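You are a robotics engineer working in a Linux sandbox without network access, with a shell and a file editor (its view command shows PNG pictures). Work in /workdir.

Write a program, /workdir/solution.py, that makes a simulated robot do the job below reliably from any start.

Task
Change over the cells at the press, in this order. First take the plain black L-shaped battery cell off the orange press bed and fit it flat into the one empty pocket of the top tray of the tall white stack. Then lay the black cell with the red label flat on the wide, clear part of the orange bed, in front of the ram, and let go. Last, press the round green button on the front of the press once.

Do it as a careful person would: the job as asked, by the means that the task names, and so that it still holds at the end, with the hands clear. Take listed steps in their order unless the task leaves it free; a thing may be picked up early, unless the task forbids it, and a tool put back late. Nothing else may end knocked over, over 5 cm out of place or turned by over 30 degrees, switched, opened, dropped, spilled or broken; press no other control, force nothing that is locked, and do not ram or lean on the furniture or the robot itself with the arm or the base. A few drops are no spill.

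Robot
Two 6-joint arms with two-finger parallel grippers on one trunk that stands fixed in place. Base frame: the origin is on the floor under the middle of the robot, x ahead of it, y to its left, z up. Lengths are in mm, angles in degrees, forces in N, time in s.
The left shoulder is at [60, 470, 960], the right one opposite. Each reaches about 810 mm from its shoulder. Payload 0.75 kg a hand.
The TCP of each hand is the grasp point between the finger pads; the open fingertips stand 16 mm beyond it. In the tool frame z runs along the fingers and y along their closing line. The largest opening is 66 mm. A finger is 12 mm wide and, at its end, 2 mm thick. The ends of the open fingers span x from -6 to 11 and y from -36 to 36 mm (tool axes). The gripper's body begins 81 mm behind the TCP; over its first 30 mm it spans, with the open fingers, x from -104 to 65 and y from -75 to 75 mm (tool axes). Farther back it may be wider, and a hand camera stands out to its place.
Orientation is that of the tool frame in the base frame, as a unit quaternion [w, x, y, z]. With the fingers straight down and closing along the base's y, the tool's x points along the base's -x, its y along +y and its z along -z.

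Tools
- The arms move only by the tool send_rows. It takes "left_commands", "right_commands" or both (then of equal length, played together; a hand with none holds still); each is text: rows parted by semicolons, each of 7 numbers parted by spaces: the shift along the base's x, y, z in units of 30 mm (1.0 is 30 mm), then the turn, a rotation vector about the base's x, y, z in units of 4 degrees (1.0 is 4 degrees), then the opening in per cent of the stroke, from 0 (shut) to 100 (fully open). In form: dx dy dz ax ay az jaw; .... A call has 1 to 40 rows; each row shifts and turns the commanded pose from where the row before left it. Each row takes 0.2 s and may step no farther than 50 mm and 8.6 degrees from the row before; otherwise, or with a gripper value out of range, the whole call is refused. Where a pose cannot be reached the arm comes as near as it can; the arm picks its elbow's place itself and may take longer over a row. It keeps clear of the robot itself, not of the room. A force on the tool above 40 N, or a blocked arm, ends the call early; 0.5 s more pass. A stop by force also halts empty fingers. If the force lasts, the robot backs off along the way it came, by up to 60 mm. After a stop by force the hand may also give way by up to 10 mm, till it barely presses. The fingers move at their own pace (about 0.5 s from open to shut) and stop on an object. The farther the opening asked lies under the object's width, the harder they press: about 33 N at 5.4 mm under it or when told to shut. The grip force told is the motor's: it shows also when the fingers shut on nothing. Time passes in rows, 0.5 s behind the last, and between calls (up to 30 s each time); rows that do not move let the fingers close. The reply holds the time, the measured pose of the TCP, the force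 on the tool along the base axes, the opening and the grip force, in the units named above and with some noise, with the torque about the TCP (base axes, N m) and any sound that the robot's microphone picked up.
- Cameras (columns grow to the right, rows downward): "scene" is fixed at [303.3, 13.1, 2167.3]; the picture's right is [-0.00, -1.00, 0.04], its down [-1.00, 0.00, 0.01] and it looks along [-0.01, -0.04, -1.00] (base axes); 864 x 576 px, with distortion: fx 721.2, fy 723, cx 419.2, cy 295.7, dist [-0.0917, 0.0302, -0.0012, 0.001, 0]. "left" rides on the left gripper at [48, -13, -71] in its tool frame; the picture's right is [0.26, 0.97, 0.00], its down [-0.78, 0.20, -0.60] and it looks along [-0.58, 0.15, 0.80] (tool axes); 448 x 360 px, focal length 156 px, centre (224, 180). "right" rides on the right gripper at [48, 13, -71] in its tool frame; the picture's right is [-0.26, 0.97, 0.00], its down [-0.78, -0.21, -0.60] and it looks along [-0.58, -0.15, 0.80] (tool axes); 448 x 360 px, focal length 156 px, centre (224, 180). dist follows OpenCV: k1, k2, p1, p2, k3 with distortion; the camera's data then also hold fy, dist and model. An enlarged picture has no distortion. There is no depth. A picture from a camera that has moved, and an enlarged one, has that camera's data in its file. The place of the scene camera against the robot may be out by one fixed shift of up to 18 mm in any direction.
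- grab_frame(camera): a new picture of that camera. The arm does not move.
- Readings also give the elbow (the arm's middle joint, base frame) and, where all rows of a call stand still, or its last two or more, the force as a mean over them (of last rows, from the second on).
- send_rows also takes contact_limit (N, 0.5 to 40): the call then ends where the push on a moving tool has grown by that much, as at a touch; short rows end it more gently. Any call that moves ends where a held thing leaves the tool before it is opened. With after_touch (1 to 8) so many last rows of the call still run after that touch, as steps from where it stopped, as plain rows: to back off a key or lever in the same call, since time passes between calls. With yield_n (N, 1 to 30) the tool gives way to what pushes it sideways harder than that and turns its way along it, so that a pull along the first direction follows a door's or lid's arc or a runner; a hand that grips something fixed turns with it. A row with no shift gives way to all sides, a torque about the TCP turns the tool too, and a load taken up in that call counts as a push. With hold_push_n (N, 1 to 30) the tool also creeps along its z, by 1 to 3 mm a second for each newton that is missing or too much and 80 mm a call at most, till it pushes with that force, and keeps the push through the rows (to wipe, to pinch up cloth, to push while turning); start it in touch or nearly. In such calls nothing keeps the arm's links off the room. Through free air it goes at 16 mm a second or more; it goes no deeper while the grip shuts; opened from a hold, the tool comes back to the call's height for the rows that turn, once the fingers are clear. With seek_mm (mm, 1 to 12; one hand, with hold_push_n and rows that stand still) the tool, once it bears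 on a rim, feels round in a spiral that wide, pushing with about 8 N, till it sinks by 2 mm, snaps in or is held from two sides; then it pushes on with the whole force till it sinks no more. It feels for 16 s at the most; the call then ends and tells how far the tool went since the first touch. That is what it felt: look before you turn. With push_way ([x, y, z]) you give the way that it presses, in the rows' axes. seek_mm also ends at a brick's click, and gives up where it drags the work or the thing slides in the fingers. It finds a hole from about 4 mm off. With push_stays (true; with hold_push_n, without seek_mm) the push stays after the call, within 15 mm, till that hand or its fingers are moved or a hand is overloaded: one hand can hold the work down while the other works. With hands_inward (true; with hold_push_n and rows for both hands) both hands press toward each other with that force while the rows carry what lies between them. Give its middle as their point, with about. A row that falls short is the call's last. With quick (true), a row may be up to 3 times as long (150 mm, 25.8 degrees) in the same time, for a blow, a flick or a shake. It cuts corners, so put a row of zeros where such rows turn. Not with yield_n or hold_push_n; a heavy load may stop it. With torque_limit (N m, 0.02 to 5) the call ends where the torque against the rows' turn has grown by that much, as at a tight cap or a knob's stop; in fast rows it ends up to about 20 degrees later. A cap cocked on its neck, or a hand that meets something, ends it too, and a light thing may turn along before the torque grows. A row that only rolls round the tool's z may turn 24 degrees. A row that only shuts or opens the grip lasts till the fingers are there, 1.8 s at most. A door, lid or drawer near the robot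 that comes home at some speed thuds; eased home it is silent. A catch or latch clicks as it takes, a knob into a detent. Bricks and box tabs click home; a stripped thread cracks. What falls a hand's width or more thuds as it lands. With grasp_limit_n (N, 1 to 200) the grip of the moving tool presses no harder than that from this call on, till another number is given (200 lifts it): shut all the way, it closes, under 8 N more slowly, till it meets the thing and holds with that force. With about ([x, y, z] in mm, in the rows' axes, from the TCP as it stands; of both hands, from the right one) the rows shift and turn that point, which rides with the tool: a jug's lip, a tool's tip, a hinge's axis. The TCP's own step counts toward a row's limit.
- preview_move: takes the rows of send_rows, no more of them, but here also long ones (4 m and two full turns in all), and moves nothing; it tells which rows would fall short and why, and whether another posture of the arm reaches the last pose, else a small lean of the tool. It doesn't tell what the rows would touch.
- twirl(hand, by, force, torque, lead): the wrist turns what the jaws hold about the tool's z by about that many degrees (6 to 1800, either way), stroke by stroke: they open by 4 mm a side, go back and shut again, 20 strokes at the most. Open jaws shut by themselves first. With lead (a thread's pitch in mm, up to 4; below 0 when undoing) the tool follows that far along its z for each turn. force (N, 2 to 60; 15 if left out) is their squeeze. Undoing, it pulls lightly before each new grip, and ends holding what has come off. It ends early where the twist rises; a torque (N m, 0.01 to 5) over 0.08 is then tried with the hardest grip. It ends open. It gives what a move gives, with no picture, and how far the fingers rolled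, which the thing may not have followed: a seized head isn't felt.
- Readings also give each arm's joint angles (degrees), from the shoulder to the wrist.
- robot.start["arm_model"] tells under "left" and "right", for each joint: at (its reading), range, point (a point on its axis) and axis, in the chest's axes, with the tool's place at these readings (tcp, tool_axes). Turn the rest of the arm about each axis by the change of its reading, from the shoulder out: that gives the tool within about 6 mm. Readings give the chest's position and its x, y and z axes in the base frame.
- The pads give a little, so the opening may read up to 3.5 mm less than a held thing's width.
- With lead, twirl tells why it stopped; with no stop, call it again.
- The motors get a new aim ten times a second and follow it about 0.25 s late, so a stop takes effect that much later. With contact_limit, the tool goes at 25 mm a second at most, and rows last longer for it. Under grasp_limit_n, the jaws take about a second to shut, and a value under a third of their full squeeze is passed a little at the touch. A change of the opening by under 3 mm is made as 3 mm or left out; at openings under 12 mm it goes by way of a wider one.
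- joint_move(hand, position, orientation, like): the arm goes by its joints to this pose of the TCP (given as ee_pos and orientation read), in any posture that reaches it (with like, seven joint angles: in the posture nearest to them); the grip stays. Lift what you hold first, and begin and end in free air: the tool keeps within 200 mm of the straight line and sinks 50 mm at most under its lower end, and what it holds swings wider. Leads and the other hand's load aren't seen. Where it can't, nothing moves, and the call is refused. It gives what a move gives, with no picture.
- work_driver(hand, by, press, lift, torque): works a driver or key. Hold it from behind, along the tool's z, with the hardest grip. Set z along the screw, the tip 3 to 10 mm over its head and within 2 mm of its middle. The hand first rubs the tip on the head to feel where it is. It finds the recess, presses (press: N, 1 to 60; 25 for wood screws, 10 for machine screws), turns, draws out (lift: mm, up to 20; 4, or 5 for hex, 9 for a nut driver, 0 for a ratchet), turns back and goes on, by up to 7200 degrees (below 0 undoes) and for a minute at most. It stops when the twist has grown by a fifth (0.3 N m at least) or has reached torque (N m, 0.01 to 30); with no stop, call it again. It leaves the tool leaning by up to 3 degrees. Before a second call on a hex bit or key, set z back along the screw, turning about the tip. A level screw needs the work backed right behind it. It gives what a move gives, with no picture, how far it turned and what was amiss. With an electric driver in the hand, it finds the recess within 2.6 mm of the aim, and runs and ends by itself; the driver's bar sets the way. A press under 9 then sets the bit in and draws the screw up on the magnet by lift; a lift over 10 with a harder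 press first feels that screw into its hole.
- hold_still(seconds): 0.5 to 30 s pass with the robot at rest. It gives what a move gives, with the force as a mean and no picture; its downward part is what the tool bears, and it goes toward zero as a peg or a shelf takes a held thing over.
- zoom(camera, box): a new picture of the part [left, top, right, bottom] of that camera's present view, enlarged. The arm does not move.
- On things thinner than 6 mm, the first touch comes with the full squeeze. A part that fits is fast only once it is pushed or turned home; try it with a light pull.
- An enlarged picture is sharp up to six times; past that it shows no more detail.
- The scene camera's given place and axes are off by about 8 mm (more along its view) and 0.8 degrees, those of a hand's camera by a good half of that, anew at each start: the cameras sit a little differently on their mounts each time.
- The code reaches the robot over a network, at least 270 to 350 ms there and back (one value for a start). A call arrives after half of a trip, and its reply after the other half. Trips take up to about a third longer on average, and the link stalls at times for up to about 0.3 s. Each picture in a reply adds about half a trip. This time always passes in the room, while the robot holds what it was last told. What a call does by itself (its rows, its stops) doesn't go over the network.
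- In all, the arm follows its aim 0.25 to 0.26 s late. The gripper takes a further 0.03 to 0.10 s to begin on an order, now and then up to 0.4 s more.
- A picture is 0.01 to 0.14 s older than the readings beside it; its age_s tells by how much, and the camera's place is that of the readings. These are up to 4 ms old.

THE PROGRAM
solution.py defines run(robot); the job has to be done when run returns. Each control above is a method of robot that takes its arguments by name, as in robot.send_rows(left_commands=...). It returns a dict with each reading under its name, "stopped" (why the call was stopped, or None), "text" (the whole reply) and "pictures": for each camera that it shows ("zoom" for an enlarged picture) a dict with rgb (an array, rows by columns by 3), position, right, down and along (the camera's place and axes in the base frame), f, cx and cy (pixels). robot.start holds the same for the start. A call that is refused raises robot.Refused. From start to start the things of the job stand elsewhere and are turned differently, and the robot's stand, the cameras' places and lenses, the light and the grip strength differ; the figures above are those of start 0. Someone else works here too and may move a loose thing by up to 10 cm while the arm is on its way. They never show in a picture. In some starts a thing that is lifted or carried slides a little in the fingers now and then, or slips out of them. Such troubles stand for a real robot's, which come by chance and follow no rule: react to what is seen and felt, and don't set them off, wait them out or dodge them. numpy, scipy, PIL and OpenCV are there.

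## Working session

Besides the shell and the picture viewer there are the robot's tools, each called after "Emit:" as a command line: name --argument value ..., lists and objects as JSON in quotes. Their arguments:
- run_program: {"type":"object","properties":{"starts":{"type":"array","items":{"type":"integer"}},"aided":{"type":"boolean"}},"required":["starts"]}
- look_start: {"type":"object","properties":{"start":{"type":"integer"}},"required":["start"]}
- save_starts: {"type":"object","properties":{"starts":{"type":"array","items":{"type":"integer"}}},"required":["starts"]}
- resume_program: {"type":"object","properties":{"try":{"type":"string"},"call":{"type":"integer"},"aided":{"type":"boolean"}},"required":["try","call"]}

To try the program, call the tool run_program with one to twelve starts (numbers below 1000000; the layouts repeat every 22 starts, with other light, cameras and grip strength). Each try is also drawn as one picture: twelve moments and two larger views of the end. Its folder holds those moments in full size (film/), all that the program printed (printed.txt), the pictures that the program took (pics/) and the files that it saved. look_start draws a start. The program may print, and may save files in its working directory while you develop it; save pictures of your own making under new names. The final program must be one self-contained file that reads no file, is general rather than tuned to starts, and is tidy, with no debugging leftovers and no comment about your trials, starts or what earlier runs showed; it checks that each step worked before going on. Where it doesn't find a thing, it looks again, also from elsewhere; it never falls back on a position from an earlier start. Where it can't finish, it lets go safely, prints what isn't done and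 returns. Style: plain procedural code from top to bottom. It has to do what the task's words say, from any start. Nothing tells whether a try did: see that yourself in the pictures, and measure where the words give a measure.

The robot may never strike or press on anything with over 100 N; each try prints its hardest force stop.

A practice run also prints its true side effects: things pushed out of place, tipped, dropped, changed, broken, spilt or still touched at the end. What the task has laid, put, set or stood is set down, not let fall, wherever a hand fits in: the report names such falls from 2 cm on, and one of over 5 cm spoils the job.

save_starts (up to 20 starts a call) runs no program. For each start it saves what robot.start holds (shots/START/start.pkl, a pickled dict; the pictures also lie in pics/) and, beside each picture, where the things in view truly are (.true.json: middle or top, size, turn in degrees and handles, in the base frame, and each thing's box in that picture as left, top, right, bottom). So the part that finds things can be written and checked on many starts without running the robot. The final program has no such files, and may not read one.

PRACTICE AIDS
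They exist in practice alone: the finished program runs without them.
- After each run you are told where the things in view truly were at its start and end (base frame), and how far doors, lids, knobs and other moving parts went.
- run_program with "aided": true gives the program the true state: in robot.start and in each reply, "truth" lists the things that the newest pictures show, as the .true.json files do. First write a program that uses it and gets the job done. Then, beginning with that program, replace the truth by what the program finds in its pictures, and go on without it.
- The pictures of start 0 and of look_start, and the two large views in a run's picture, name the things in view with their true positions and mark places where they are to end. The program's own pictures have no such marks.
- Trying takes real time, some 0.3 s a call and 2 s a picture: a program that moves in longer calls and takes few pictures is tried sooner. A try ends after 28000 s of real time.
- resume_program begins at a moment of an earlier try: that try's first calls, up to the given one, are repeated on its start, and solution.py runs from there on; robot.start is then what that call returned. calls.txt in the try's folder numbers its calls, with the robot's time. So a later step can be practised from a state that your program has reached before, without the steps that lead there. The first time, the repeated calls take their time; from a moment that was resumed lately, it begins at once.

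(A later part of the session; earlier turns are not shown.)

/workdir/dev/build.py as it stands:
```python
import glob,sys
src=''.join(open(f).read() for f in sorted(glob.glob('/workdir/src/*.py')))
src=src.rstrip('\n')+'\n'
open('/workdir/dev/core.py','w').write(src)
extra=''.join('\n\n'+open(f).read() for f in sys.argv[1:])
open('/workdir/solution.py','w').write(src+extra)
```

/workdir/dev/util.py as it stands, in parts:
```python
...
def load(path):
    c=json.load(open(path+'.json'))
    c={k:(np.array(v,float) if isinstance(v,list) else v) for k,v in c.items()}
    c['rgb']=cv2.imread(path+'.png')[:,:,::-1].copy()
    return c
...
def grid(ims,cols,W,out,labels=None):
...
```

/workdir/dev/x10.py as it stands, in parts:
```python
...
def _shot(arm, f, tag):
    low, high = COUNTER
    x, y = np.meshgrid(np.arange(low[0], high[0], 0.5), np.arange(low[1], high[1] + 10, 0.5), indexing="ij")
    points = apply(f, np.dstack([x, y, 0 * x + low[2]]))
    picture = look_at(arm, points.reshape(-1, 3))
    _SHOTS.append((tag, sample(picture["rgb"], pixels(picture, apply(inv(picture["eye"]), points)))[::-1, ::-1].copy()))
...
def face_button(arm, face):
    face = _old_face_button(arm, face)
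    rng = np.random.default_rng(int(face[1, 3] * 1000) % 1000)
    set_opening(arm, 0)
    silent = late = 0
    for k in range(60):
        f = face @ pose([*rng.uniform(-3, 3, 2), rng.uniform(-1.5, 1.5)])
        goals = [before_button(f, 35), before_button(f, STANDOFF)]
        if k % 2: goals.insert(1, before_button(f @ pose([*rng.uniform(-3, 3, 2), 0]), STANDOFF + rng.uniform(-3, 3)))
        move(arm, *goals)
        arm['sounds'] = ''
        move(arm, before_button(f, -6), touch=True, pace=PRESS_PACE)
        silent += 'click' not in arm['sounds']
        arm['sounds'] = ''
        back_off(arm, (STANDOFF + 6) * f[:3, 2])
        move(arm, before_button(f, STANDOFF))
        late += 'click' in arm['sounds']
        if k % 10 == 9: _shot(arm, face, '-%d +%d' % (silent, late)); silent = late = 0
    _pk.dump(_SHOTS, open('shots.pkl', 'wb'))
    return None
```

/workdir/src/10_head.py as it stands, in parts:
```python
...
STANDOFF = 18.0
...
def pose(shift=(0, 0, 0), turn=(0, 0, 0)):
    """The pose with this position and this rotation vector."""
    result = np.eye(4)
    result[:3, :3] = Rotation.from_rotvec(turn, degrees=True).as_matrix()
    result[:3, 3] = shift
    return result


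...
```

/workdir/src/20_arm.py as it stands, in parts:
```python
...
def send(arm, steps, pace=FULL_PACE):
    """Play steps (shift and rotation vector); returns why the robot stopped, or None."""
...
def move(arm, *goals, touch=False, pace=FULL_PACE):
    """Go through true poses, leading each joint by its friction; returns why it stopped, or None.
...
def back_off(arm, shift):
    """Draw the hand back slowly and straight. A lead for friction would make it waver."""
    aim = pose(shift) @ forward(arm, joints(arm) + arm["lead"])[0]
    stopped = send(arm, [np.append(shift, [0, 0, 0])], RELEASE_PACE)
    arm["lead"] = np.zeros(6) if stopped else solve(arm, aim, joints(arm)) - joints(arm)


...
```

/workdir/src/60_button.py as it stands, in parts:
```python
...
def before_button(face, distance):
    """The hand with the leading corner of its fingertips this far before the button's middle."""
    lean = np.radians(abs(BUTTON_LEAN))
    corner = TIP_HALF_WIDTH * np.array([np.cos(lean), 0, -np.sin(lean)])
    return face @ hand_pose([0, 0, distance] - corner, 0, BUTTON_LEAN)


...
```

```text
truly, at the end (base frame, mm): battery cell middle [430.0, 11.0, 877.0], turned -44.0 degrees; top tray middle right pocket top [429.0, 201.0, 860.0], turned -89.0 degrees; red-flagged battery cell middle [390.0, -340.0, 762.0], turned -90.0 degrees; orange press bed top [425.0, -2.0, 875.0], turned -90.0 degrees; green press button middle [368.0, -110.0, 836.0], slid to -0.0 (shut 0.0, open 3.0); battery cell middle [327.0, 322.0, 862.0], turned -89.0 degrees; battery cell middle [426.0, 325.0, 862.0], turned -88.0 degrees; cell tabs middle [364.0, 293.0, 863.0], turned to 17.4 degrees (shut 0.0, open 20.0); digital caliper middle [393.0, -440.0, 763.0], turned -167.0 degrees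; caliper thumb wheel middle [439.0, -434.0, 766.0], turned to 38.2 degrees (shut 0.0, open 360.0); cell tabs middle [463.0, 295.0, 863.0], turned to 17.4 degrees (shut 0.0, open 20.0); caliper slider middle [483.0, -436.0, 769.0], slid to 4.0 (shut 0.0, open 190.0); battery cell middle [524.0, 327.0, 862.0], turned -89.0 degrees; cell tray middle [426.0, 263.0, 861.0], turned -89.0 degrees; cell tabs middle [427.0, -371.0, 762.0], turned to -0.0 degrees (shut 0.0, open 20.0); cell tray middle [426.0, 263.0, 852.0], turned -89.0 degrees
truly, parts that move: green press button slides from 0 (shut) to 3 (open) mm: -0 at the start, -0 to 3 on the way, -0 at the end; cell tabs turns from 0 (shut) to 20 (open) degrees: 12.7 at the start, 12.7 to 12.7 on the way, 12.7 at the end; cell tabs turns from 0 (shut) to 20 (open) degrees: 18 at the start, 18 to 18 on the way, 18 at the end; press ram slides from 0 (shut) to 10 (open) mm: 0 at the start, 0 to 10 on the way, 0 at the end; cell tabs turns from 0 (shut) to 20 (open) degrees: 17.4 at the start, 17.4 to 17.4 on the way, 17.4 at the end; cell tabs turns from 0 (shut) to 20 (open) degrees: 17.4 at the start, 17.4 to 17.4 on the way, 17.4 at the end; press power switch turns from -22 (shut) to 22 (open) degrees: 22 at the start, 22 to 22 on the way, 22 at the end; caliper slider slides from 0 (shut) to 190 (open) mm: 4 at the start, 4 to 4 on the way, 4 at the end
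Not done: the green button, as it was not found or the press did not answer to it.

start 53: the program ran to its end; ended at 1135 s after 269 calls; force stops 0; side effects: none; picture: runs/044_start53/film.png
truly, at the start (base frame, mm): battery cell middle [447.0, 58.0, 877.0], turned -135.0 degrees; top tray middle right pocket top [429.0, 251.0, 860.0], turned -89.0 degrees; red-flagged battery cell middle [390.0, -290.0, 762.0], turned -90.0 degrees; orange press bed top [425.0, 48.0, 875.0], turned -90.0 degrees; green press button middle [368.0, -60.0, 836.0], slid to -0.0 (shut 0.0, open 3.0); battery cell middle [330.0, 249.0, 862.0], turned -89.0 degrees; cell tabs middle [368.0, 219.0, 863.0], turned to 12.7 degrees (shut 0.0, open 20.0); cell tabs middle [451.0, 10.0, 878.0], turned to 18.0 degrees (shut 0.0, open 20.0); press ram middle [529.0, 0.0, 931.0], slid to 0.0 (shut 0.0, open 10.0); press power switch middle [348.0, -70.0, 789.0], turned to 22.0 degrees (shut -22.0, open 22.0); cell tabs middle [364.0, 343.0, 863.0], turned to 17.4 degrees (shut 0.0, open 20.0); battery cell middle [327.0, 373.0, 862.0], turned -88.0 degrees; cell tray middle [426.0, 313.0, 861.0], turned -89.0 degrees; cell tray middle [426.0, 313.0, 852.0], turned -89.0 degrees; cell tray middle [426.0, 313.0, 842.0], turned -89.0 degrees; cell tray middle [426.0, 313.0, 833.0], turned -89.0 degrees
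truly, at the end (base frame, mm): battery cell middle [447.0, 58.0, 877.0], turned -135.0 degrees; top tray middle right pocket top [429.0, 251.0, 860.0], turned -89.0 degrees; red-flagged battery cell middle [390.0, -290.0, 762.0], turned -90.0 degrees; orange press bed top [425.0, 48.0, 875.0], turned -90.0 degrees; green press button middle [368.0, -60.0, 836.0], slid to -0.0 (shut 0.0, open 3.0); battery cell middle [327.0, 373.0, 862.0], turned -88.0 degrees; battery cell middle [425.0, 375.0, 862.0], turned -88.0 degrees; cell tabs middle [364.0, 343.0, 863.0], turned to 17.4 degrees (shut 0.0, open 20.0); cell tabs middle [463.0, 345.0, 863.0], turned to 17.4 degrees (shut 0.0, open 20.0); cell tray middle [426.0, 313.0, 861.0], turned -89.0 degrees; digital caliper middle [393.0, -389.0, 763.0], turned -167.0 degrees; cell tray middle [426.0, 313.0, 852.0], turned -89.0 degrees; battery cell middle [524.0, 377.0, 862.0], turned -89.0 degrees; cell tray middle [426.0, 313.0, 842.0], turned -89.0 degrees; cell tray middle [426.0, 313.0, 833.0], turned -89.0 degrees; caliper thumb wheel middle [439.0, -384.0, 766.0], turned to 38.2 degrees (shut 0.0, open 360.0)
truly, parts that move: green press button slides from 0 (shut) to 3 (open) mm: -0 at the start, -0 to 3 on the way, -0 at the end; cell tabs turns from 0 (shut) to 20 (open) degrees: 12.7 at the start, 12.7 to 12.7 on the way, 12.7 at the end; cell tabs turns from 0 (shut) to 20 (open) degrees: 18 at the start, 18 to 18 on the way, 18 at the end; press ram slides from 0 (shut) to 10 (open) mm: 0 at the start, 0 to 0 on the way, 0 at the end; press power switch turns from -22 (shut) to 22 (open) degrees: 22 at the start, 22 to 22 on the way, 22 at the end; cell tabs turns from 0 (shut) to 20 (open) degrees: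 17.4 at the start, 17.4 to 17.4 on the way, 17.4 at the end; cell tabs turns from 0 (shut) to 20 (open) degrees: 17.4 at the start, 17.4 to 17.4 on the way, 17.4 at the end; cell tabs turns from 0 (shut) to 20 (open) degrees: 17.4 at the start, 17.4 to 17.4 on the way, 17.4 at the end
Not done: the green button, as it was not found or the press did not answer to it.

start 57: the program ran to its end; ended at 1123 s after 272 calls; force stops 0; side effects: none; picture: runs/044_start57/film.png
truly, at the start (base frame, mm): battery cell middle [405.0, 38.0, 877.0], turned 24.0 degrees; top tray middle right pocket top [429.0, 251.0, 860.0], turned -89.0 degrees; red-flagged battery cell middle [390.0, -290.0, 762.0], turned -90.0 degrees; orange press bed top [425.0, 48.0, 875.0], turned -90.0 degrees; green press button middle [368.0, -60.0, 836.0], slid to -0.0 (shut 0.0, open 3.0); cell tabs middle [418.0, 84.0, 878.0], turned to 18.0 degrees (shut 0.0, open 20.0); cell tabs middle [368.0, 219.0, 863.0], turned to 12.7 degrees (shut 0.0, open 20.0); battery cell middle [330.0, 249.0, 862.0], turned -89.0 degrees; press ram middle [529.0, 0.0, 931.0], slid to 0.0 (shut 0.0, open 10.0); cell tray middle [426.0, 313.0, 861.0], turned -89.0 degrees; cell tabs middle [364.0, 343.0, 863.0], turned to 17.4 degrees (shut 0.0, open 20.0); cell tray middle [426.0, 313.0, 852.0], turned -89.0 degrees; battery cell middle [528.0, 253.0, 862.0], turned -89.0 degrees; cell tray middle [426.0, 313.0, 842.0], turned -89.0 degrees; cell tray middle [426.0, 313.0, 833.0], turned -89.0 degrees; battery cell middle [327.0, 372.0, 862.0], turned -89.0 degrees
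truly, at the end (base frame, mm): battery cell middle [405.0, 38.0, 877.0], turned 24.0 degrees; top tray middle right pocket top [429.0, 251.0, 860.0], turned -89.0 degrees; red-flagged battery cell middle [390.0, -290.0, 762.0], turned -90.0 degrees; orange press bed top [425.0, 48.0, 875.0], turned -90.0 degrees; green press button middle [368.0, -60.0, 836.0], slid to -0.0 (shut 0.0, open 3.0); battery cell middle [327.0, 372.0, 862.0], turned -89.0 degrees; battery cell middle [426.0, 375.0, 862.0], turned -88.0 degrees; cell tabs middle [364.0, 343.0, 863.0], turned to 17.4 degrees (shut 0.0, open 20.0); cell tabs middle [463.0, 345.0, 863.0], turned to 17.4 degrees (shut 0.0, open 20.0); cell tray middle [426.0, 313.0, 861.0], turned -89.0 degrees; cell tray middle [426.0, 313.0, 852.0], turned -89.0 degrees; battery cell middle [525.0, 377.0, 862.0], turned -89.0 degrees; cell tray middle [426.0, 313.0, 842.0], turned -89.0 degrees; cell tray middle [426.0, 313.0, 833.0], turned -89.0 degrees; cell tray middle [426.0, 313.0, 823.0], turned -89.0 degrees; cell tray middle [426.0, 313.0, 814.0], turned -89.0 degrees
truly, parts that move: green press button slides from 0 (shut) to 3 (open) mm: -0 at the start, -0 to 3 on the way, -0 at the end; cell tabs turns from 0 (shut) to 20 (open) degrees: 18 at the start, 18 to 18 on the way, 18 at the end; cell tabs turns from 0 (shut) to 20 (open) degrees: 12.7 at the start, 12.7 to 12.7 on the way, 12.7 at the end; press ram slides from 0 (shut) to 10 (open) mm: 0 at the start, 0 to 0 on the way, 0 at the end; cell tabs turns from 0 (shut) to 20 (open) degrees: 17.4 at the start, 17.4 to 17.4 on the way, 17.4 at the end; press power switch turns from -22 (shut) to 22 (open) degrees: 22 at the start, 22 to 22 on the way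, 22 at the end; cell tabs turns from 0 (shut) to 20 (open) degrees: 17.4 at the start, 17.4 to 17.4 on the way, 17.4 at the end; cell tabs turns from 0 (shut) to 20 (open) degrees: 16.5 at the start, 16.5 to 16.5 on the way, 16.5 at the end
Not done: the green button, as it was not found or the press did not answer to it.

start 60: the program ran to its end; ended at 1145 s after 269 calls; force stops 0; side effects: none; picture: runs/044_start60/film.png
truly, at the start (base frame, mm): battery cell middle [421.0, 62.0, 877.0], turned -7.0 degrees; top tray middle right pocket top [429.0, 251.0, 860.0], turned -89.0 degrees; red-flagged battery cell middle [390.0, -290.0, 762.0], turned -90.0 degrees; orange press bed top [425.0, 48.0, 875.0], turned -90.0 degrees; green press button middle [368.0, -60.0, 836.0], slid to -0.0 (shut 0.0, open 3.0); counter reset button middle [371.0, -8.0, 836.0], slid to -0.0 (shut 0.0, open 2.0); cell tabs middle [368.0, 219.0, 863.0], turned to 12.7 degrees (shut 0.0, open 20.0); battery cell middle [330.0, 249.0, 862.0], turned -89.0 degrees; press power switch middle [348.0, -70.0, 789.0], turned to 22.0 degrees (shut -22.0, open 22.0); press ram middle [529.0, 0.0, 931.0], slid to 0.0 (shut 0.0, open 10.0); cell tabs middle [364.0, 343.0, 863.0], turned to 17.4 degrees (shut 0.0, open 20.0); cell tray middle [426.0, 313.0, 861.0], turned -89.0 degrees; battery cell middle [327.0, 372.0, 862.0], turned -89.0 degrees; cell tray middle [426.0, 313.0, 852.0], turned -89.0 degrees; cell tray middle [426.0, 313.0, 842.0], turned -89.0 degrees; battery cell middle [528.0, 253.0, 862.0], turned -89.0 degrees
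truly, at the end (base frame, mm): battery cell middle [421.0, 62.0, 877.0], turned -7.0 degrees; top tray middle right pocket top [429.0, 251.0, 860.0], turned -89.0 degrees; red-flagged battery cell middle [390.0, -290.0, 762.0], turned -90.0 degrees; orange press bed top [425.0, 48.0, 875.0], turned -90.0 degrees; green press button middle [368.0, -60.0, 836.0], slid to -0.0 (shut 0.0, open 3.0); battery cell middle [426.0, 375.0, 862.0], turned -88.0 degrees; battery cell middle [327.0, 372.0, 862.0], turned -89.0 degrees; cell tabs middle [364.0, 343.0, 863.0], turned to 17.4 degrees (shut 0.0, open 20.0); cell tabs middle [463.0, 345.0, 863.0], turned to 17.4 degrees (shut 0.0, open 20.0); battery cell middle [525.0, 377.0, 862.0], turned -89.0 degrees; cell tray middle [426.0, 313.0, 861.0], turned -89.0 degrees; cell tray middle [426.0, 313.0, 852.0], turned -89.0 degrees; cell tray middle [426.0, 313.0, 842.0], turned -89.0 degrees; cell tray middle [426.0, 313.0, 833.0], turned -89.0 degrees; cell tray middle [426.0, 313.0, 823.0], turned -89.0 degrees; cell tabs middle [562.0, 347.0, 863.0], turned to 17.4 degrees (shut 0.0, open 20.0)
truly, parts that move: green press button slides from 0 (shut) to 3 (open) mm: -0 at the start, -0 to 3 on the way, -0 at the end; counter reset button slides from 0 (shut) to 2 (open) mm: -0 at the start, -0 to -0 on the way, -0 at the end; cell tabs turns from 0 (shut) to 20 (open) degrees: 12.7 at the start, 12.7 to 12.7 on the way, 12.7 at the end; press power switch turns from -22 (shut) to 22 (open) degrees: 22 at the start, 22 to 22 on the way, 22 at the end; press ram slides from 0 (shut) to 10 (open) mm: 0 at the start, 0 to 0 on the way, 0 at the end; cell tabs turns from 0 (shut) to 20 (open) degrees: 17.4 at the start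, 17.4 to 17.4 on the way, 17.4 at the end; cell tabs turns from 0 (shut) to 20 (open) degrees: 17.4 at the start, 17.4 to 17.4 on the way, 17.4 at the end; cell tabs turns from 0 (shut) to 20 (open) degrees: 17.4 at the start, 17.4 to 17.4 on the way, 17.4 at the end
Not done: the green button, as it was not found or the press did not answer to it.

start 64: the program ran to its end; ended at 1130 s after 268 calls; force stops 0; side effects: none; picture: runs/044_start64/film.png
truly, at the start (base frame, mm): battery cell middle [417.0, 61.0, 877.0], turned 35.0 degrees; top tray middle right pocket top [429.0, 251.0, 860.0], turned -89.0 degrees; red-flagged battery cell middle [390.0, -290.0, 762.0], turned -90.0 degrees; orange press bed top [425.0, 48.0, 875.0], turned -90.0 degrees; green press button middle [368.0, -60.0, 836.0], slid to -0.0 (shut 0.0, open 3.0); battery cell middle [330.0, 249.0, 862.0], turned -89.0 degrees; cell tabs middle [368.0, 219.0, 863.0], turned to 12.7 degrees (shut 0.0, open 20.0); press power switch middle [348.0, -70.0, 789.0], turned to 22.0 degrees (shut -22.0, open 22.0); press ram middle [529.0, 0.0, 931.0], slid to 0.0 (shut 0.0, open 10.0); cell tabs middle [364.0, 343.0, 863.0], turned to 17.4 degrees (shut 0.0, open 20.0); battery cell middle [327.0, 372.0, 862.0], turned -89.0 degrees; cell tray middle [426.0, 313.0, 861.0], turned -89.0 degrees; cell tray middle [426.0, 313.0, 852.0], turned -89.0 degrees; cell tray middle [426.0, 313.0, 842.0], turned -89.0 degrees; cell tray middle [426.0, 313.0, 833.0], turned -89.0 degrees; battery cell middle [528.0, 253.0, 862.0], turned -89.0 degrees
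truly, at the end (base frame, mm): battery cell middle [417.0, 61.0, 877.0], turned 35.0 degrees; top tray middle right pocket top [429.0, 251.0, 860.0], turned -89.0 degrees; red-flagged battery cell middle [390.0, -290.0, 762.0], turned -90.0 degrees; orange press bed top [425.0, 48.0, 875.0], turned -90.0 degrees; green press button middle [368.0, -60.0, 836.0], slid to -0.0 (shut 0.0, open 3.0); battery cell middle [327.0, 372.0, 862.0], turned -89.0 degrees; battery cell middle [426.0, 375.0, 862.0], turned -88.0 degrees; cell tabs middle [364.0, 343.0, 863.0], turned to 17.4 degrees (shut 0.0, open 20.0); cell tabs middle [463.0, 345.0, 863.0], turned to 17.4 degrees (shut 0.0, open 20.0); cell tray middle [426.0, 313.0, 861.0], turned -89.0 degrees; battery cell middle [525.0, 377.0, 862.0], turned -89.0 degrees; cell tray middle [426.0, 313.0, 852.0], turned -89.0 degrees; cell tray middle [426.0, 313.0, 842.0], turned -89.0 degrees; cell tray middle [426.0, 313.0, 833.0], turned -89.0 degrees; digital caliper middle [393.0, -390.0, 763.0], turned -167.0 degrees; cell tray middle [426.0, 313.0, 823.0], turned -89.0 degrees
truly, parts that move: green press button slides from 0 (shut) to 3 (open) mm: -0 at the start, -0 to 3 on the way, -0 at the end; cell tabs turns from 0 (shut) to 20 (open) degrees: 12.7 at the start, 12.7 to 12.7 on the way, 12.7 at the end; press power switch turns from -22 (shut) to 22 (open) degrees: 22 at the start, 22 to 22 on the way, 22 at the end; press ram slides from 0 (shut) to 10 (open) mm: 0 at the start, 0 to 0 on the way, 0 at the end; cell tabs turns from 0 (shut) to 20 (open) degrees: 17.4 at the start, 17.4 to 17.4 on the way, 17.4 at the end; cell tabs turns from 0 (shut) to 20 (open) degrees: 17.4 at the start, 17.4 to 17.4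 on the way, 17.4 at the end; cell tabs turns from 0 (shut) to 20 (open) degrees: 16.5 at the start, 16.5 to 16.5 on the way, 16.5 at the end; cell tabs turns from 0 (shut) to 20 (open) degrees: 18 at the start, 18 to 18 on the way, 18 at the end
Not done: the green button, as it was not found or the press did not answer to it.

start 72: the program ran to its end; ended at 1131 s after 268 calls; force stops 0; side effects: none; picture: runs/044_start72/film.png
truly, at the start (base frame, mm): battery cell middle [413.0, 42.0, 877.0], turned -116.0 degrees; top tray middle right pocket top [429.0, 251.0, 860.0], turned -89.0 degrees; red-flagged battery cell middle [390.0, -290.0, 762.0], turned -90.0 degrees; orange press bed top [425.0, 48.0, 875.0], turned -90.0 degrees; green press button middle [368.0, -60.0, 836.0], slid to -0.0 (shut 0.0, open 3.0); battery cell middle [330.0, 249.0, 862.0], turned -89.0 degrees; cell tabs middle [368.0, 219.0, 863.0], turned to 12.7 degrees (shut 0.0, open 20.0); cell tabs middle [433.0, -2.0, 878.0], turned to 18.0 degrees (shut 0.0, open 20.0); press power switch middle [348.0, -70.0, 789.0], turned to 22.0 degrees (shut -22.0, open 22.0); press ram middle [529.0, 0.0, 931.0], slid to 0.0 (shut 0.0, open 10.0); cell tabs middle [364.0, 343.0, 863.0], turned to 17.4 degrees (shut 0.0, open 20.0); battery cell middle [327.0, 372.0, 862.0], turned -89.0 degrees; cell tray middle [426.0, 313.0, 861.0], turned -89.0 degrees; cell tray middle [426.0, 313.0, 852.0], turned -89.0 degrees; cell tabs middle [427.0, -321.0, 762.0], turned to -0.0 degrees (shut 0.0, open 20.0); cell tray middle [426.0, 313.0, 842.0], turned -89.0 degrees
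truly, at the end (base frame, mm): battery cell middle [413.0, 42.0, 877.0], turned -116.0 degrees; top tray middle right pocket top [429.0, 251.0, 860.0], turned -89.0 degrees; red-flagged battery cell middle [390.0, -290.0, 762.0], turned -90.0 degrees; orange press bed top [425.0, 48.0, 875.0], turned -90.0 degrees; green press button middle [368.0, -60.0, 836.0], slid to -0.0 (shut 0.0, open 3.0); battery cell middle [327.0, 372.0, 862.0], turned -89.0 degrees; battery cell middle [426.0, 375.0, 862.0], turned -88.0 degrees; cell tabs middle [364.0, 343.0, 863.0], turned to 17.4 degrees (shut 0.0, open 20.0); cell tabs middle [463.0, 345.0, 863.0], turned to 17.4 degrees (shut 0.0, open 20.0); cell tray middle [426.0, 313.0, 861.0], turned -89.0 degrees; battery cell middle [525.0, 377.0, 862.0], turned -89.0 degrees; cell tray middle [426.0, 313.0, 852.0], turned -89.0 degrees; cell tray middle [426.0, 313.0, 842.0], turned -89.0 degrees; cell tray middle [426.0, 313.0, 833.0], turned -89.0 degrees; cell tray middle [426.0, 313.0, 823.0], turned -89.0 degrees; cell tray middle [426.0, 313.0, 814.0], turned -89.0 degrees
truly, parts that move: green press button slides from 0 (shut) to 3 (open) mm: -0 at the start, -0 to 3 on the way, -0 at the end; cell tabs turns from 0 (shut) to 20 (open) degrees: 12.7 at the start, 12.7 to 12.7 on the way, 12.7 at the end; cell tabs turns from 0 (shut) to 20 (open) degrees: 18 at the start, 18 to 18 on the way, 18 at the end; press power switch turns from -22 (shut) to 22 (open) degrees: 22 at the start, 22 to 22 on the way, 22 at the end; press ram slides from 0 (shut) to 10 (open) mm: 0 at the start, 0 to 10 on the way, 0 at the end; cell tabs turns from 0 (shut) to 20 (open) degrees: 17.4 at the start, 17.4 to 17.4 on the way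, 17.4 at the end; cell tabs turns from 0 (shut) to 20 (open) degrees: -0 at the start, -0 to -0 on the way, -0 at the end; cell tabs turns from 0 (shut) to 20 (open) degrees: 17.4 at the start, 17.4 to 17.4 on the way, 17.4 at the end
Not done: the green button, as it was not found or the press did not answer to it.
```

```bash
cd /workdir; cat > dev/strip5.py <<'E'
import sys; sys.path.insert(0,'dev')
from util import *
ims=[];lab=[]
for d in sorted(glob.glob(f'runs/{sys.argv[1]}_*')):
    S=pickle.load(open(d+'/shots.pkl','rb'))
    for t,a in S: ims.append(np.vstack([np.zeros((20,a.shape[1],3),np.uint8),a[4:-4]])); lab.append(d.split('start')[-1]+' '+t)
grid(ims,2*len(S),100,'v/a.png',lab)
E
python3 dev/strip5.py 044; python3 dev/build.py
```

```text
(no output)
```

View /workdir/v/a.png

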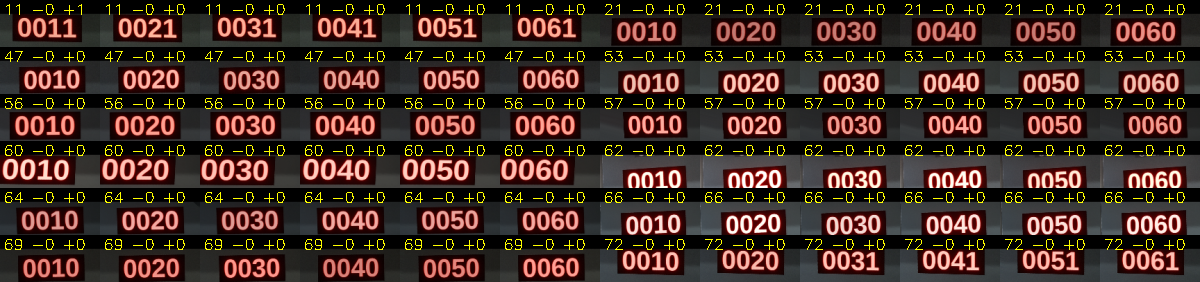

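```bash
cd /workdir; cat > dev/t35.py <<'E'
import pickle,glob,collections,numpy as np,sys
for d in sorted(glob.glob('runs/044_*')):
    s,log=pickle.load(open(d+'/log.pkl','rb'))
    k=-1; dbl=[]
    for i,(n,a,o) in enumerate(log):
        if n!='send_rows': continue
        rows=np.array([[float(x) for x in r.split()] for r in list(a.values())[0].split(';')])
        h=' '.join(l for l in o['text'].split('\n') if 'heard' in l)
        if h and rows[:,0].sum()>0:
            k+=1
            if h!='heard: click': dbl.append(k)
        elif h:
            print(d,'late click after press',k,'call',i+1,len(rows),rows[:,:3].sum(0)*30)
            for j in range(i-2,i+2): print('   ',log[j][2]['clock'],log[j][2]['right_ee_pos'],log[j][2]['right_contact_force'],log[j][2]['right_grip_width'],log[j][2]['right_gripper_force'])
    print(d[9:],'double clicks at',dbl)
E
python3 dev/t35.py
```

```text
runs/044_start11 late click after press 1 call 29 31 [-23.994   0.      0.   ]
    84.4 [335.6, -50.7, 850.7] [0.4, 5.9, 2.3] 0.0 22.6
    90.7 [354.7, -45.3, 852.3] [-10.7, -17.8, 7.4] 0.0 23.1
    97.8 [338.1, -43.7, 850.0] [3.9, 6.5, -0.8] 0.0 22.3
    99.9 [334.4, -46.9, 851.9] [1.9, 7.9, -9.3] 0.0 22.1
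start11 double clicks at [7]
start21 double clicks at [29, 30, 48, 52]
start47 double clicks at [16, 28, 32, 33]
start53 double clicks at [2, 6, 15, 21, 42, 45]
start56 double clicks at [9, 23, 57]
start57 double clicks at [28, 33]
start60 double clicks at [8, 12, 48, 57]
start62 double clicks at [31]
start64 double clicks at [48]
start66 double clicks at [10, 40]
start69 double clicks at [28, 30, 42]
start72 double clicks at [9, 29, 30, 50, 51, 59]
```

```bash
cd /workdir; python3 - <<'E'
s=open('dev/x10.py').read()
head=s[:s.index('    silent = late = 0\n    for k')]
open('dev/x11.py','w').write(head+'''    for pace in (1.2, 0.6, 0.3):
      silent = late = double = 0
      for k in range(50):
        f = face @ pose([*rng.uniform(-3, 3, 2), rng.uniform(-1.5, 1.5)])
        move(arm, before_button(f, 35), before_button(f, STANDOFF))
        arm['sounds'] = ''
        move(arm, before_button(f, -6), touch=True, pace=pace)
        silent += 'click' not in arm['sounds']; double += arm['sounds'].count('click') > 1
        arm['sounds'] = ''
        back_off(arm, (STANDOFF + 6) * f[:3, 2])
        late += 'click' in arm['sounds']
      move(arm, before_button(face, STANDOFF))
      _shot(arm, face, '%.1f -%d d%d +%d' % (pace, silent, double, late))
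    for rows in (1, 2, 4):
        move(arm, before_button(face, 35), before_button(face, STANDOFF))
        move(arm, before_button(face, 4)); arm['sounds'] = ''
        d = np.r_[13 * face[:3, 2], 0, 0, 0]
        z = [np.zeros(6)] * (rows - 1)
        send(arm, [-d, *z, 1.5 * d, *z, -1.5 * d, *z, 1.5 * d, *z, -1.5 * d, *z, 2 * d]); arm['lead'] = np.zeros(6)
        move(arm, before_button(face, STANDOFF))
        _shot(arm, face, 'tap%d c%d' % (rows, arm['sounds'].count('click')))
    _pk.dump(_SHOTS, open('shots.pkl', 'wb'))
    return None
''')
E
python3 dev/build.py dev/wrap.py dev/x11.py
```

```text
(no output)
```

Emit:
run_program --starts '[53,72,21,47]' --aided true

```text
start 53: the program ran to its end; ended at 3273 s after 632 calls; force stops 0; side effects: none; picture: runs/045_start53/film.png
truly, at the start (base frame, mm): battery cell middle [447.0, 58.0, 877.0], turned -135.0 degrees; top tray middle right pocket top [429.0, 251.0, 860.0], turned -89.0 degrees; red-flagged battery cell middle [390.0, -290.0, 762.0], turned -90.0 degrees; orange press bed top [425.0, 48.0, 875.0], turned -90.0 degrees; green press button middle [368.0, -60.0, 836.0], slid to -0.0 (shut 0.0, open 3.0); battery cell middle [330.0, 249.0, 862.0], turned -89.0 degrees; cell tabs middle [368.0, 219.0, 863.0], turned to 12.7 degrees (shut 0.0, open 20.0); cell tabs middle [451.0, 10.0, 878.0], turned to 18.0 degrees (shut 0.0, open 20.0); press ram middle [529.0, 0.0, 931.0], slid to 0.0 (shut 0.0, open 10.0); press power switch middle [348.0, -70.0, 789.0], turned to 22.0 degrees (shut -22.0, open 22.0); cell tabs middle [364.0, 343.0, 863.0], turned to 17.4 degrees (shut 0.0, open 20.0); battery cell middle [327.0, 373.0, 862.0], turned -88.0 degrees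; cell tray middle [426.0, 313.0, 861.0], turned -89.0 degrees; cell tray middle [426.0, 313.0, 852.0], turned -89.0 degrees; cell tray middle [426.0, 313.0, 842.0], turned -89.0 degrees; cell tray middle [426.0, 313.0, 833.0], turned -89.0 degrees
truly, at the end (base frame, mm): battery cell middle [447.0, 58.0, 877.0], turned -135.0 degrees; top tray middle right pocket top [429.0, 251.0, 860.0], turned -89.0 degrees; red-flagged battery cell middle [390.0, -290.0, 762.0], turned -90.0 degrees; orange press bed top [425.0, 48.0, 875.0], turned -90.0 degrees; green press button middle [368.0, -60.0, 836.0], slid to -0.0 (shut 0.0, open 3.0); battery cell middle [327.0, 373.0, 862.0], turned -88.0 degrees; battery cell middle [425.0, 375.0, 862.0], turned -88.0 degrees; cell tabs middle [364.0, 343.0, 863.0], turned to 17.4 degrees (shut 0.0, open 20.0); cell tabs middle [463.0, 345.0, 863.0], turned to 17.4 degrees (shut 0.0, open 20.0); cell tray middle [426.0, 313.0, 861.0], turned -89.0 degrees; digital caliper middle [393.0, -389.0, 763.0], turned -167.0 degrees; cell tray middle [426.0, 313.0, 852.0], turned -89.0 degrees; battery cell middle [524.0, 377.0, 862.0], turned -89.0 degrees; cell tray middle [426.0, 313.0, 842.0], turned -89.0 degrees; cell tray middle [426.0, 313.0, 833.0], turned -89.0 degrees; caliper thumb wheel middle [439.0, -384.0, 766.0], turned to 38.2 degrees (shut 0.0, open 360.0)
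truly, parts that move: green press button slides from 0 (shut) to 3 (open) mm: -0 at the start, -0 to 3 on the way, -0 at the end; cell tabs turns from 0 (shut) to 20 (open) degrees: 12.7 at the start, 12.7 to 12.7 on the way, 12.7 at the end; cell tabs turns from 0 (shut) to 20 (open) degrees: 18 at the start, 18 to 18 on the way, 18 at the end; press ram slides from 0 (shut) to 10 (open) mm: 0 at the start, 0 to 10 on the way, 0 at the end; press power switch turns from -22 (shut) to 22 (open) degrees: 22 at the start, 22 to 22 on the way, 22 at the end; cell tabs turns from 0 (shut) to 20 (open) degrees: 17.4 at the start, 17.4 to 17.4 on the way, 17.4 at the end; cell tabs turns from 0 (shut) to 20 (open) degrees: 17.4 at the start, 17.4 to 17.4 on the way, 17.4 at the end; cell tabs turns from 0 (shut) to 20 (open) degrees: 17.4 at the start, 17.4 to 17.4 on the way, 17.4 at the end
Not done: the green button, as it was not found or the press did not answer to it.

start 72: the program ran to its end; ended at 3346 s after 643 calls; force stops 0; side effects: none; picture: runs/045_start72/film.png
truly, at the start (base frame, mm): battery cell middle [413.0, 42.0, 877.0], turned -116.0 degrees; top tray middle right pocket top [429.0, 251.0, 860.0], turned -89.0 degrees; red-flagged battery cell middle [390.0, -290.0, 762.0], turned -90.0 degrees; orange press bed top [425.0, 48.0, 875.0], turned -90.0 degrees; green press button middle [368.0, -60.0, 836.0], slid to -0.0 (shut 0.0, open 3.0); battery cell middle [330.0, 249.0, 862.0], turned -89.0 degrees; cell tabs middle [368.0, 219.0, 863.0], turned to 12.7 degrees (shut 0.0, open 20.0); cell tabs middle [433.0, -2.0, 878.0], turned to 18.0 degrees (shut 0.0, open 20.0); press power switch middle [348.0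, -70.0, 789.0], turned to 22.0 degrees (shut -22.0, open 22.0); press ram middle [529.0, 0.0, 931.0], slid to 0.0 (shut 0.0, open 10.0); cell tabs middle [364.0, 343.0, 863.0], turned to 17.4 degrees (shut 0.0, open 20.0); battery cell middle [327.0, 372.0, 862.0], turned -89.0 degrees; cell tray middle [426.0, 313.0, 861.0], turned -89.0 degrees; cell tray middle [426.0, 313.0, 852.0], turned -89.0 degrees; cell tabs middle [427.0, -321.0, 762.0], turned to -0.0 degrees (shut 0.0, open 20.0); cell tray middle [426.0, 313.0, 842.0], turned -89.0 degrees
truly, at the end (base frame, mm): battery cell middle [413.0, 42.0, 877.0], turned -116.0 degrees; top tray middle right pocket top [429.0, 251.0, 860.0], turned -89.0 degrees; red-flagged battery cell middle [390.0, -290.0, 762.0], turned -90.0 degrees; orange press bed top [425.0, 48.0, 875.0], turned -90.0 degrees; green press button middle [368.0, -60.0, 836.0], slid to -0.0 (shut 0.0, open 3.0); battery cell middle [327.0, 372.0, 862.0], turned -89.0 degrees; battery cell middle [426.0, 375.0, 862.0], turned -88.0 degrees; cell tabs middle [364.0, 343.0, 863.0], turned to 17.4 degrees (shut 0.0, open 20.0); cell tabs middle [463.0, 345.0, 863.0], turned to 17.4 degrees (shut 0.0, open 20.0); cell tray middle [426.0, 313.0, 861.0], turned -89.0 degrees; cell tray middle [426.0, 313.0, 852.0], turned -89.0 degrees; battery cell middle [525.0, 377.0, 862.0], turned -89.0 degrees; cell tray middle [426.0, 313.0, 842.0], turned -89.0 degrees; cell tray middle [426.0, 313.0, 833.0], turned -89.0 degrees; cell tray middle [426.0, 313.0, 823.0], turned -89.0 degrees; cell tray middle [426.0, 313.0, 814.0], turned -89.0 degrees
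truly, parts that move: green press button slides from 0 (shut) to 3 (open) mm: -0 at the start, -0 to 3 on the way, -0 at the end; cell tabs turns from 0 (shut) to 20 (open) degrees: 12.7 at the start, 12.7 to 12.7 on the way, 12.7 at the end; cell tabs turns from 0 (shut) to 20 (open) degrees: 18 at the start, 18 to 18 on the way, 18 at the end; press power switch turns from -22 (shut) to 22 (open) degrees: 22 at the start, 22 to 22 on the way, 22 at the end; press ram slides from 0 (shut) to 10 (open) mm: 0 at the start, 0 to 10 on the way, 0 at the end; cell tabs turns from 0 (shut) to 20 (open) degrees: 17.4 at the start, 17.4 to 17.4 on the way, 17.4 at the end; cell tabs turns from 0 (shut) to 20 (open) degrees: -0 at the start, -0 to -0 on the way, -0 at the end; cell tabs turns from 0 (shut) to 20 (open) degrees: 17.4 at the start, 17.4 to 17.4 on the way, 17.4 at the end
Not done: the green button, as it was not found or the press did not answer to it.

start 21: the program ran to its end; ended at 3327 s after 641 calls; force stops 0; side effects: none; picture: runs/045_start21/film.png
truly, at the start (base frame, mm): battery cell middle [431.0, 41.0, 877.0], turned -159.0 degrees; top tray middle right pocket top [429.0, 251.0, 860.0], turned -89.0 degrees; red-flagged battery cell middle [390.0, -290.0, 762.0], turned -90.0 degrees; orange press bed top [425.0, 48.0, 875.0], turned -90.0 degrees; green press button middle [368.0, -60.0, 836.0], slid to -0.0 (shut 0.0, open 3.0); battery cell middle [330.0, 249.0, 862.0], turned -89.0 degrees; cell tabs middle [368.0, 219.0, 863.0], turned to 12.7 degrees (shut 0.0, open 20.0); cell tabs middle [416.0, -5.0, 878.0], turned to 18.0 degrees (shut 0.0, open 20.0); press power switch middle [348.0, -70.0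, 789.0], turned to 22.0 degrees (shut -22.0, open 22.0); press ram middle [529.0, 0.0, 931.0], slid to 0.0 (shut 0.0, open 10.0); cell tabs middle [364.0, 343.0, 863.0], turned to 17.4 degrees (shut 0.0, open 20.0); battery cell middle [327.0, 373.0, 862.0], turned -88.0 degrees; cell tray middle [426.0, 313.0, 861.0], turned -89.0 degrees; cell tray middle [426.0, 313.0, 852.0], turned -89.0 degrees; cell tray middle [426.0, 313.0, 842.0], turned -89.0 degrees; cell tray middle [426.0, 313.0, 833.0], turned -89.0 degrees
truly, at the end (base frame, mm): battery cell middle [431.0, 41.0, 877.0], turned -159.0 degrees; top tray middle right pocket top [429.0, 251.0, 860.0], turned -89.0 degrees; red-flagged battery cell middle [390.0, -290.0, 762.0], turned -90.0 degrees; orange press bed top [425.0, 48.0, 875.0], turned -90.0 degrees; green press button middle [368.0, -60.0, 836.0], slid to -0.0 (shut 0.0, open 3.0); battery cell middle [327.0, 373.0, 862.0], turned -88.0 degrees; battery cell middle [425.0, 375.0, 862.0], turned -88.0 degrees; cell tabs middle [364.0, 343.0, 863.0], turned to 17.4 degrees (shut 0.0, open 20.0); cell tabs middle [463.0, 345.0, 863.0], turned to 17.4 degrees (shut 0.0, open 20.0); cell tray middle [426.0, 313.0, 861.0], turned -89.0 degrees; digital caliper middle [393.0, -389.0, 763.0], turned -167.0 degrees; battery cell middle [524.0, 377.0, 862.0], turned -89.0 degrees; cell tray middle [426.0, 313.0, 852.0], turned -89.0 degrees; cell tray middle [426.0, 313.0, 842.0], turned -89.0 degrees; caliper thumb wheel middle [439.0, -384.0, 766.0], turned to 38.2 degrees (shut 0.0, open 360.0); cell tray middle [426.0, 313.0, 833.0], turned -89.0 degrees
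truly, parts that move: green press button slides from 0 (shut) to 3 (open) mm: -0 at the start, -0 to 3 on the way, -0 at the end; cell tabs turns from 0 (shut) to 20 (open) degrees: 12.7 at the start, 12.7 to 12.7 on the way, 12.7 at the end; cell tabs turns from 0 (shut) to 20 (open) degrees: 18 at the start, 18 to 18 on the way, 18 at the end; press power switch turns from -22 (shut) to 22 (open) degrees: 22 at the start, 22 to 22 on the way, 22 at the end; press ram slides from 0 (shut) to 10 (open) mm: 0 at the start, 0 to 10 on the way, 0 at the end; cell tabs turns from 0 (shut) to 20 (open) degrees: 17.4 at the start, 17.4 to 17.4 on the way, 17.4 at the end; cell tabs turns from 0 (shut) to 20 (open) degrees: 17.4 at the start, 17.4 to 17.4 on the way, 17.4 at the end; cell tabs turns from 0 (shut) to 20 (open) degrees: 16.5 at the start, 16.5 to 16.5 on the way, 16.5 at the end
Not done: the green button, as it was not found or the press did not answer to it.

start 47: the program ran to its end; ended at 3359 s after 647 calls; force stops 0; side effects: none; picture: runs/045_start47/film.png
truly, at the start (base frame, mm): battery cell middle [422.0, 44.0, 877.0], turned -15.0 degrees; top tray middle right pocket top [429.0, 251.0, 860.0], turned -89.0 degrees; red-flagged battery cell middle [390.0, -290.0, 762.0], turned -90.0 degrees; orange press bed top [425.0, 48.0, 875.0], turned -90.0 degrees; green press button middle [368.0, -60.0, 836.0], slid to -0.0 (shut 0.0, open 3.0); battery cell middle [330.0, 249.0, 862.0], turned -89.0 degrees; cell tabs middle [368.0, 219.0, 863.0], turned to 12.7 degrees (shut 0.0, open 20.0); press ram middle [529.0, 0.0, 931.0], slid to 0.0 (shut 0.0, open 10.0); press power switch middle [348.0, -70.0, 789.0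], turned to 22.0 degrees (shut -22.0, open 22.0); cell tabs middle [461.0, 72.0, 878.0], turned to 18.0 degrees (shut 0.0, open 20.0); cell tabs middle [427.0, -321.0, 762.0], turned to -0.0 degrees (shut 0.0, open 20.0); caliper thumb wheel middle [439.0, -384.0, 766.0], turned to 38.2 degrees (shut 0.0, open 360.0); digital caliper middle [393.0, -390.0, 763.0], turned -167.0 degrees; cell tabs middle [364.0, 343.0, 863.0], turned to 17.4 degrees (shut 0.0, open 20.0); caliper slider middle [483.0, -386.0, 769.0], slid to 4.0 (shut 0.0, open 190.0); cell tray middle [426.0, 313.0, 861.0], turned -89.0 degrees
truly, at the end (base frame, mm): battery cell middle [422.0, 44.0, 877.0], turned -15.0 degrees; top tray middle right pocket top [429.0, 251.0, 860.0], turned -89.0 degrees; red-flagged battery cell middle [390.0, -290.0, 762.0], turned -90.0 degrees; orange press bed top [425.0, 48.0, 875.0], turned -90.0 degrees; green press button middle [368.0, -60.0, 836.0], slid to -0.0 (shut 0.0, open 3.0); battery cell middle [327.0, 372.0, 862.0], turned -89.0 degrees; battery cell middle [426.0, 375.0, 862.0], turned -88.0 degrees; cell tabs middle [364.0, 343.0, 863.0], turned to 17.4 degrees (shut 0.0, open 20.0); cell tabs middle [463.0, 345.0, 863.0], turned to 17.4 degrees (shut 0.0, open 20.0); battery cell middle [525.0, 377.0, 862.0], turned -89.0 degrees; cell tray middle [426.0, 313.0, 861.0], turned -89.0 degrees; cell tray middle [426.0, 313.0, 852.0], turned -89.0 degrees; cell tray middle [426.0, 313.0, 842.0], turned -89.0 degrees; digital caliper middle [393.0, -390.0, 763.0], turned -167.0 degrees; cell tray middle [426.0, 313.0, 833.0], turned -89.0 degrees; cell tray middle [426.0, 313.0, 823.0], turned -89.0 degrees
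truly, parts that move: green press button slides from 0 (shut) to 3 (open) mm: -0 at the start, -0 to 3 on the way, -0 at the end; cell tabs turns from 0 (shut) to 20 (open) degrees: 12.7 at the start, 12.7 to 12.7 on the way, 12.7 at the end; press ram slides from 0 (shut) to 10 (open) mm: 0 at the start, 0 to 10 on the way, 0 at the end; press power switch turns from -22 (shut) to 22 (open) degrees: 22 at the start, 22 to 22 on the way, 22 at the end; cell tabs turns from 0 (shut) to 20 (open) degrees: 18 at the start, 18 to 18 on the way, 18 at the end; cell tabs turns from 0 (shut) to 20 (open) degrees: -0 at the start, -0 to -0 on the way, -0 at the end; caliper thumb wheel turns from 0 (shut) to 360 (open) degrees: 38.2 at the start, 38.2 to 38.2 on the way, 38.2 at the end; cell tabs turns from 0 (shut) to 20 (open) degrees: 17.4 at the start, 17.4 to 17.4 on the way, 17.4 at the end
Not done: the green button, as it was not found or the press did not answer to it.
```

```bash
cd /workdir; sed -i 's/2\*len(S),100/len(S),190/' dev/strip5.py; python3 dev/strip5.py 045; python3 dev/build.py
```

```text
(no output)
```

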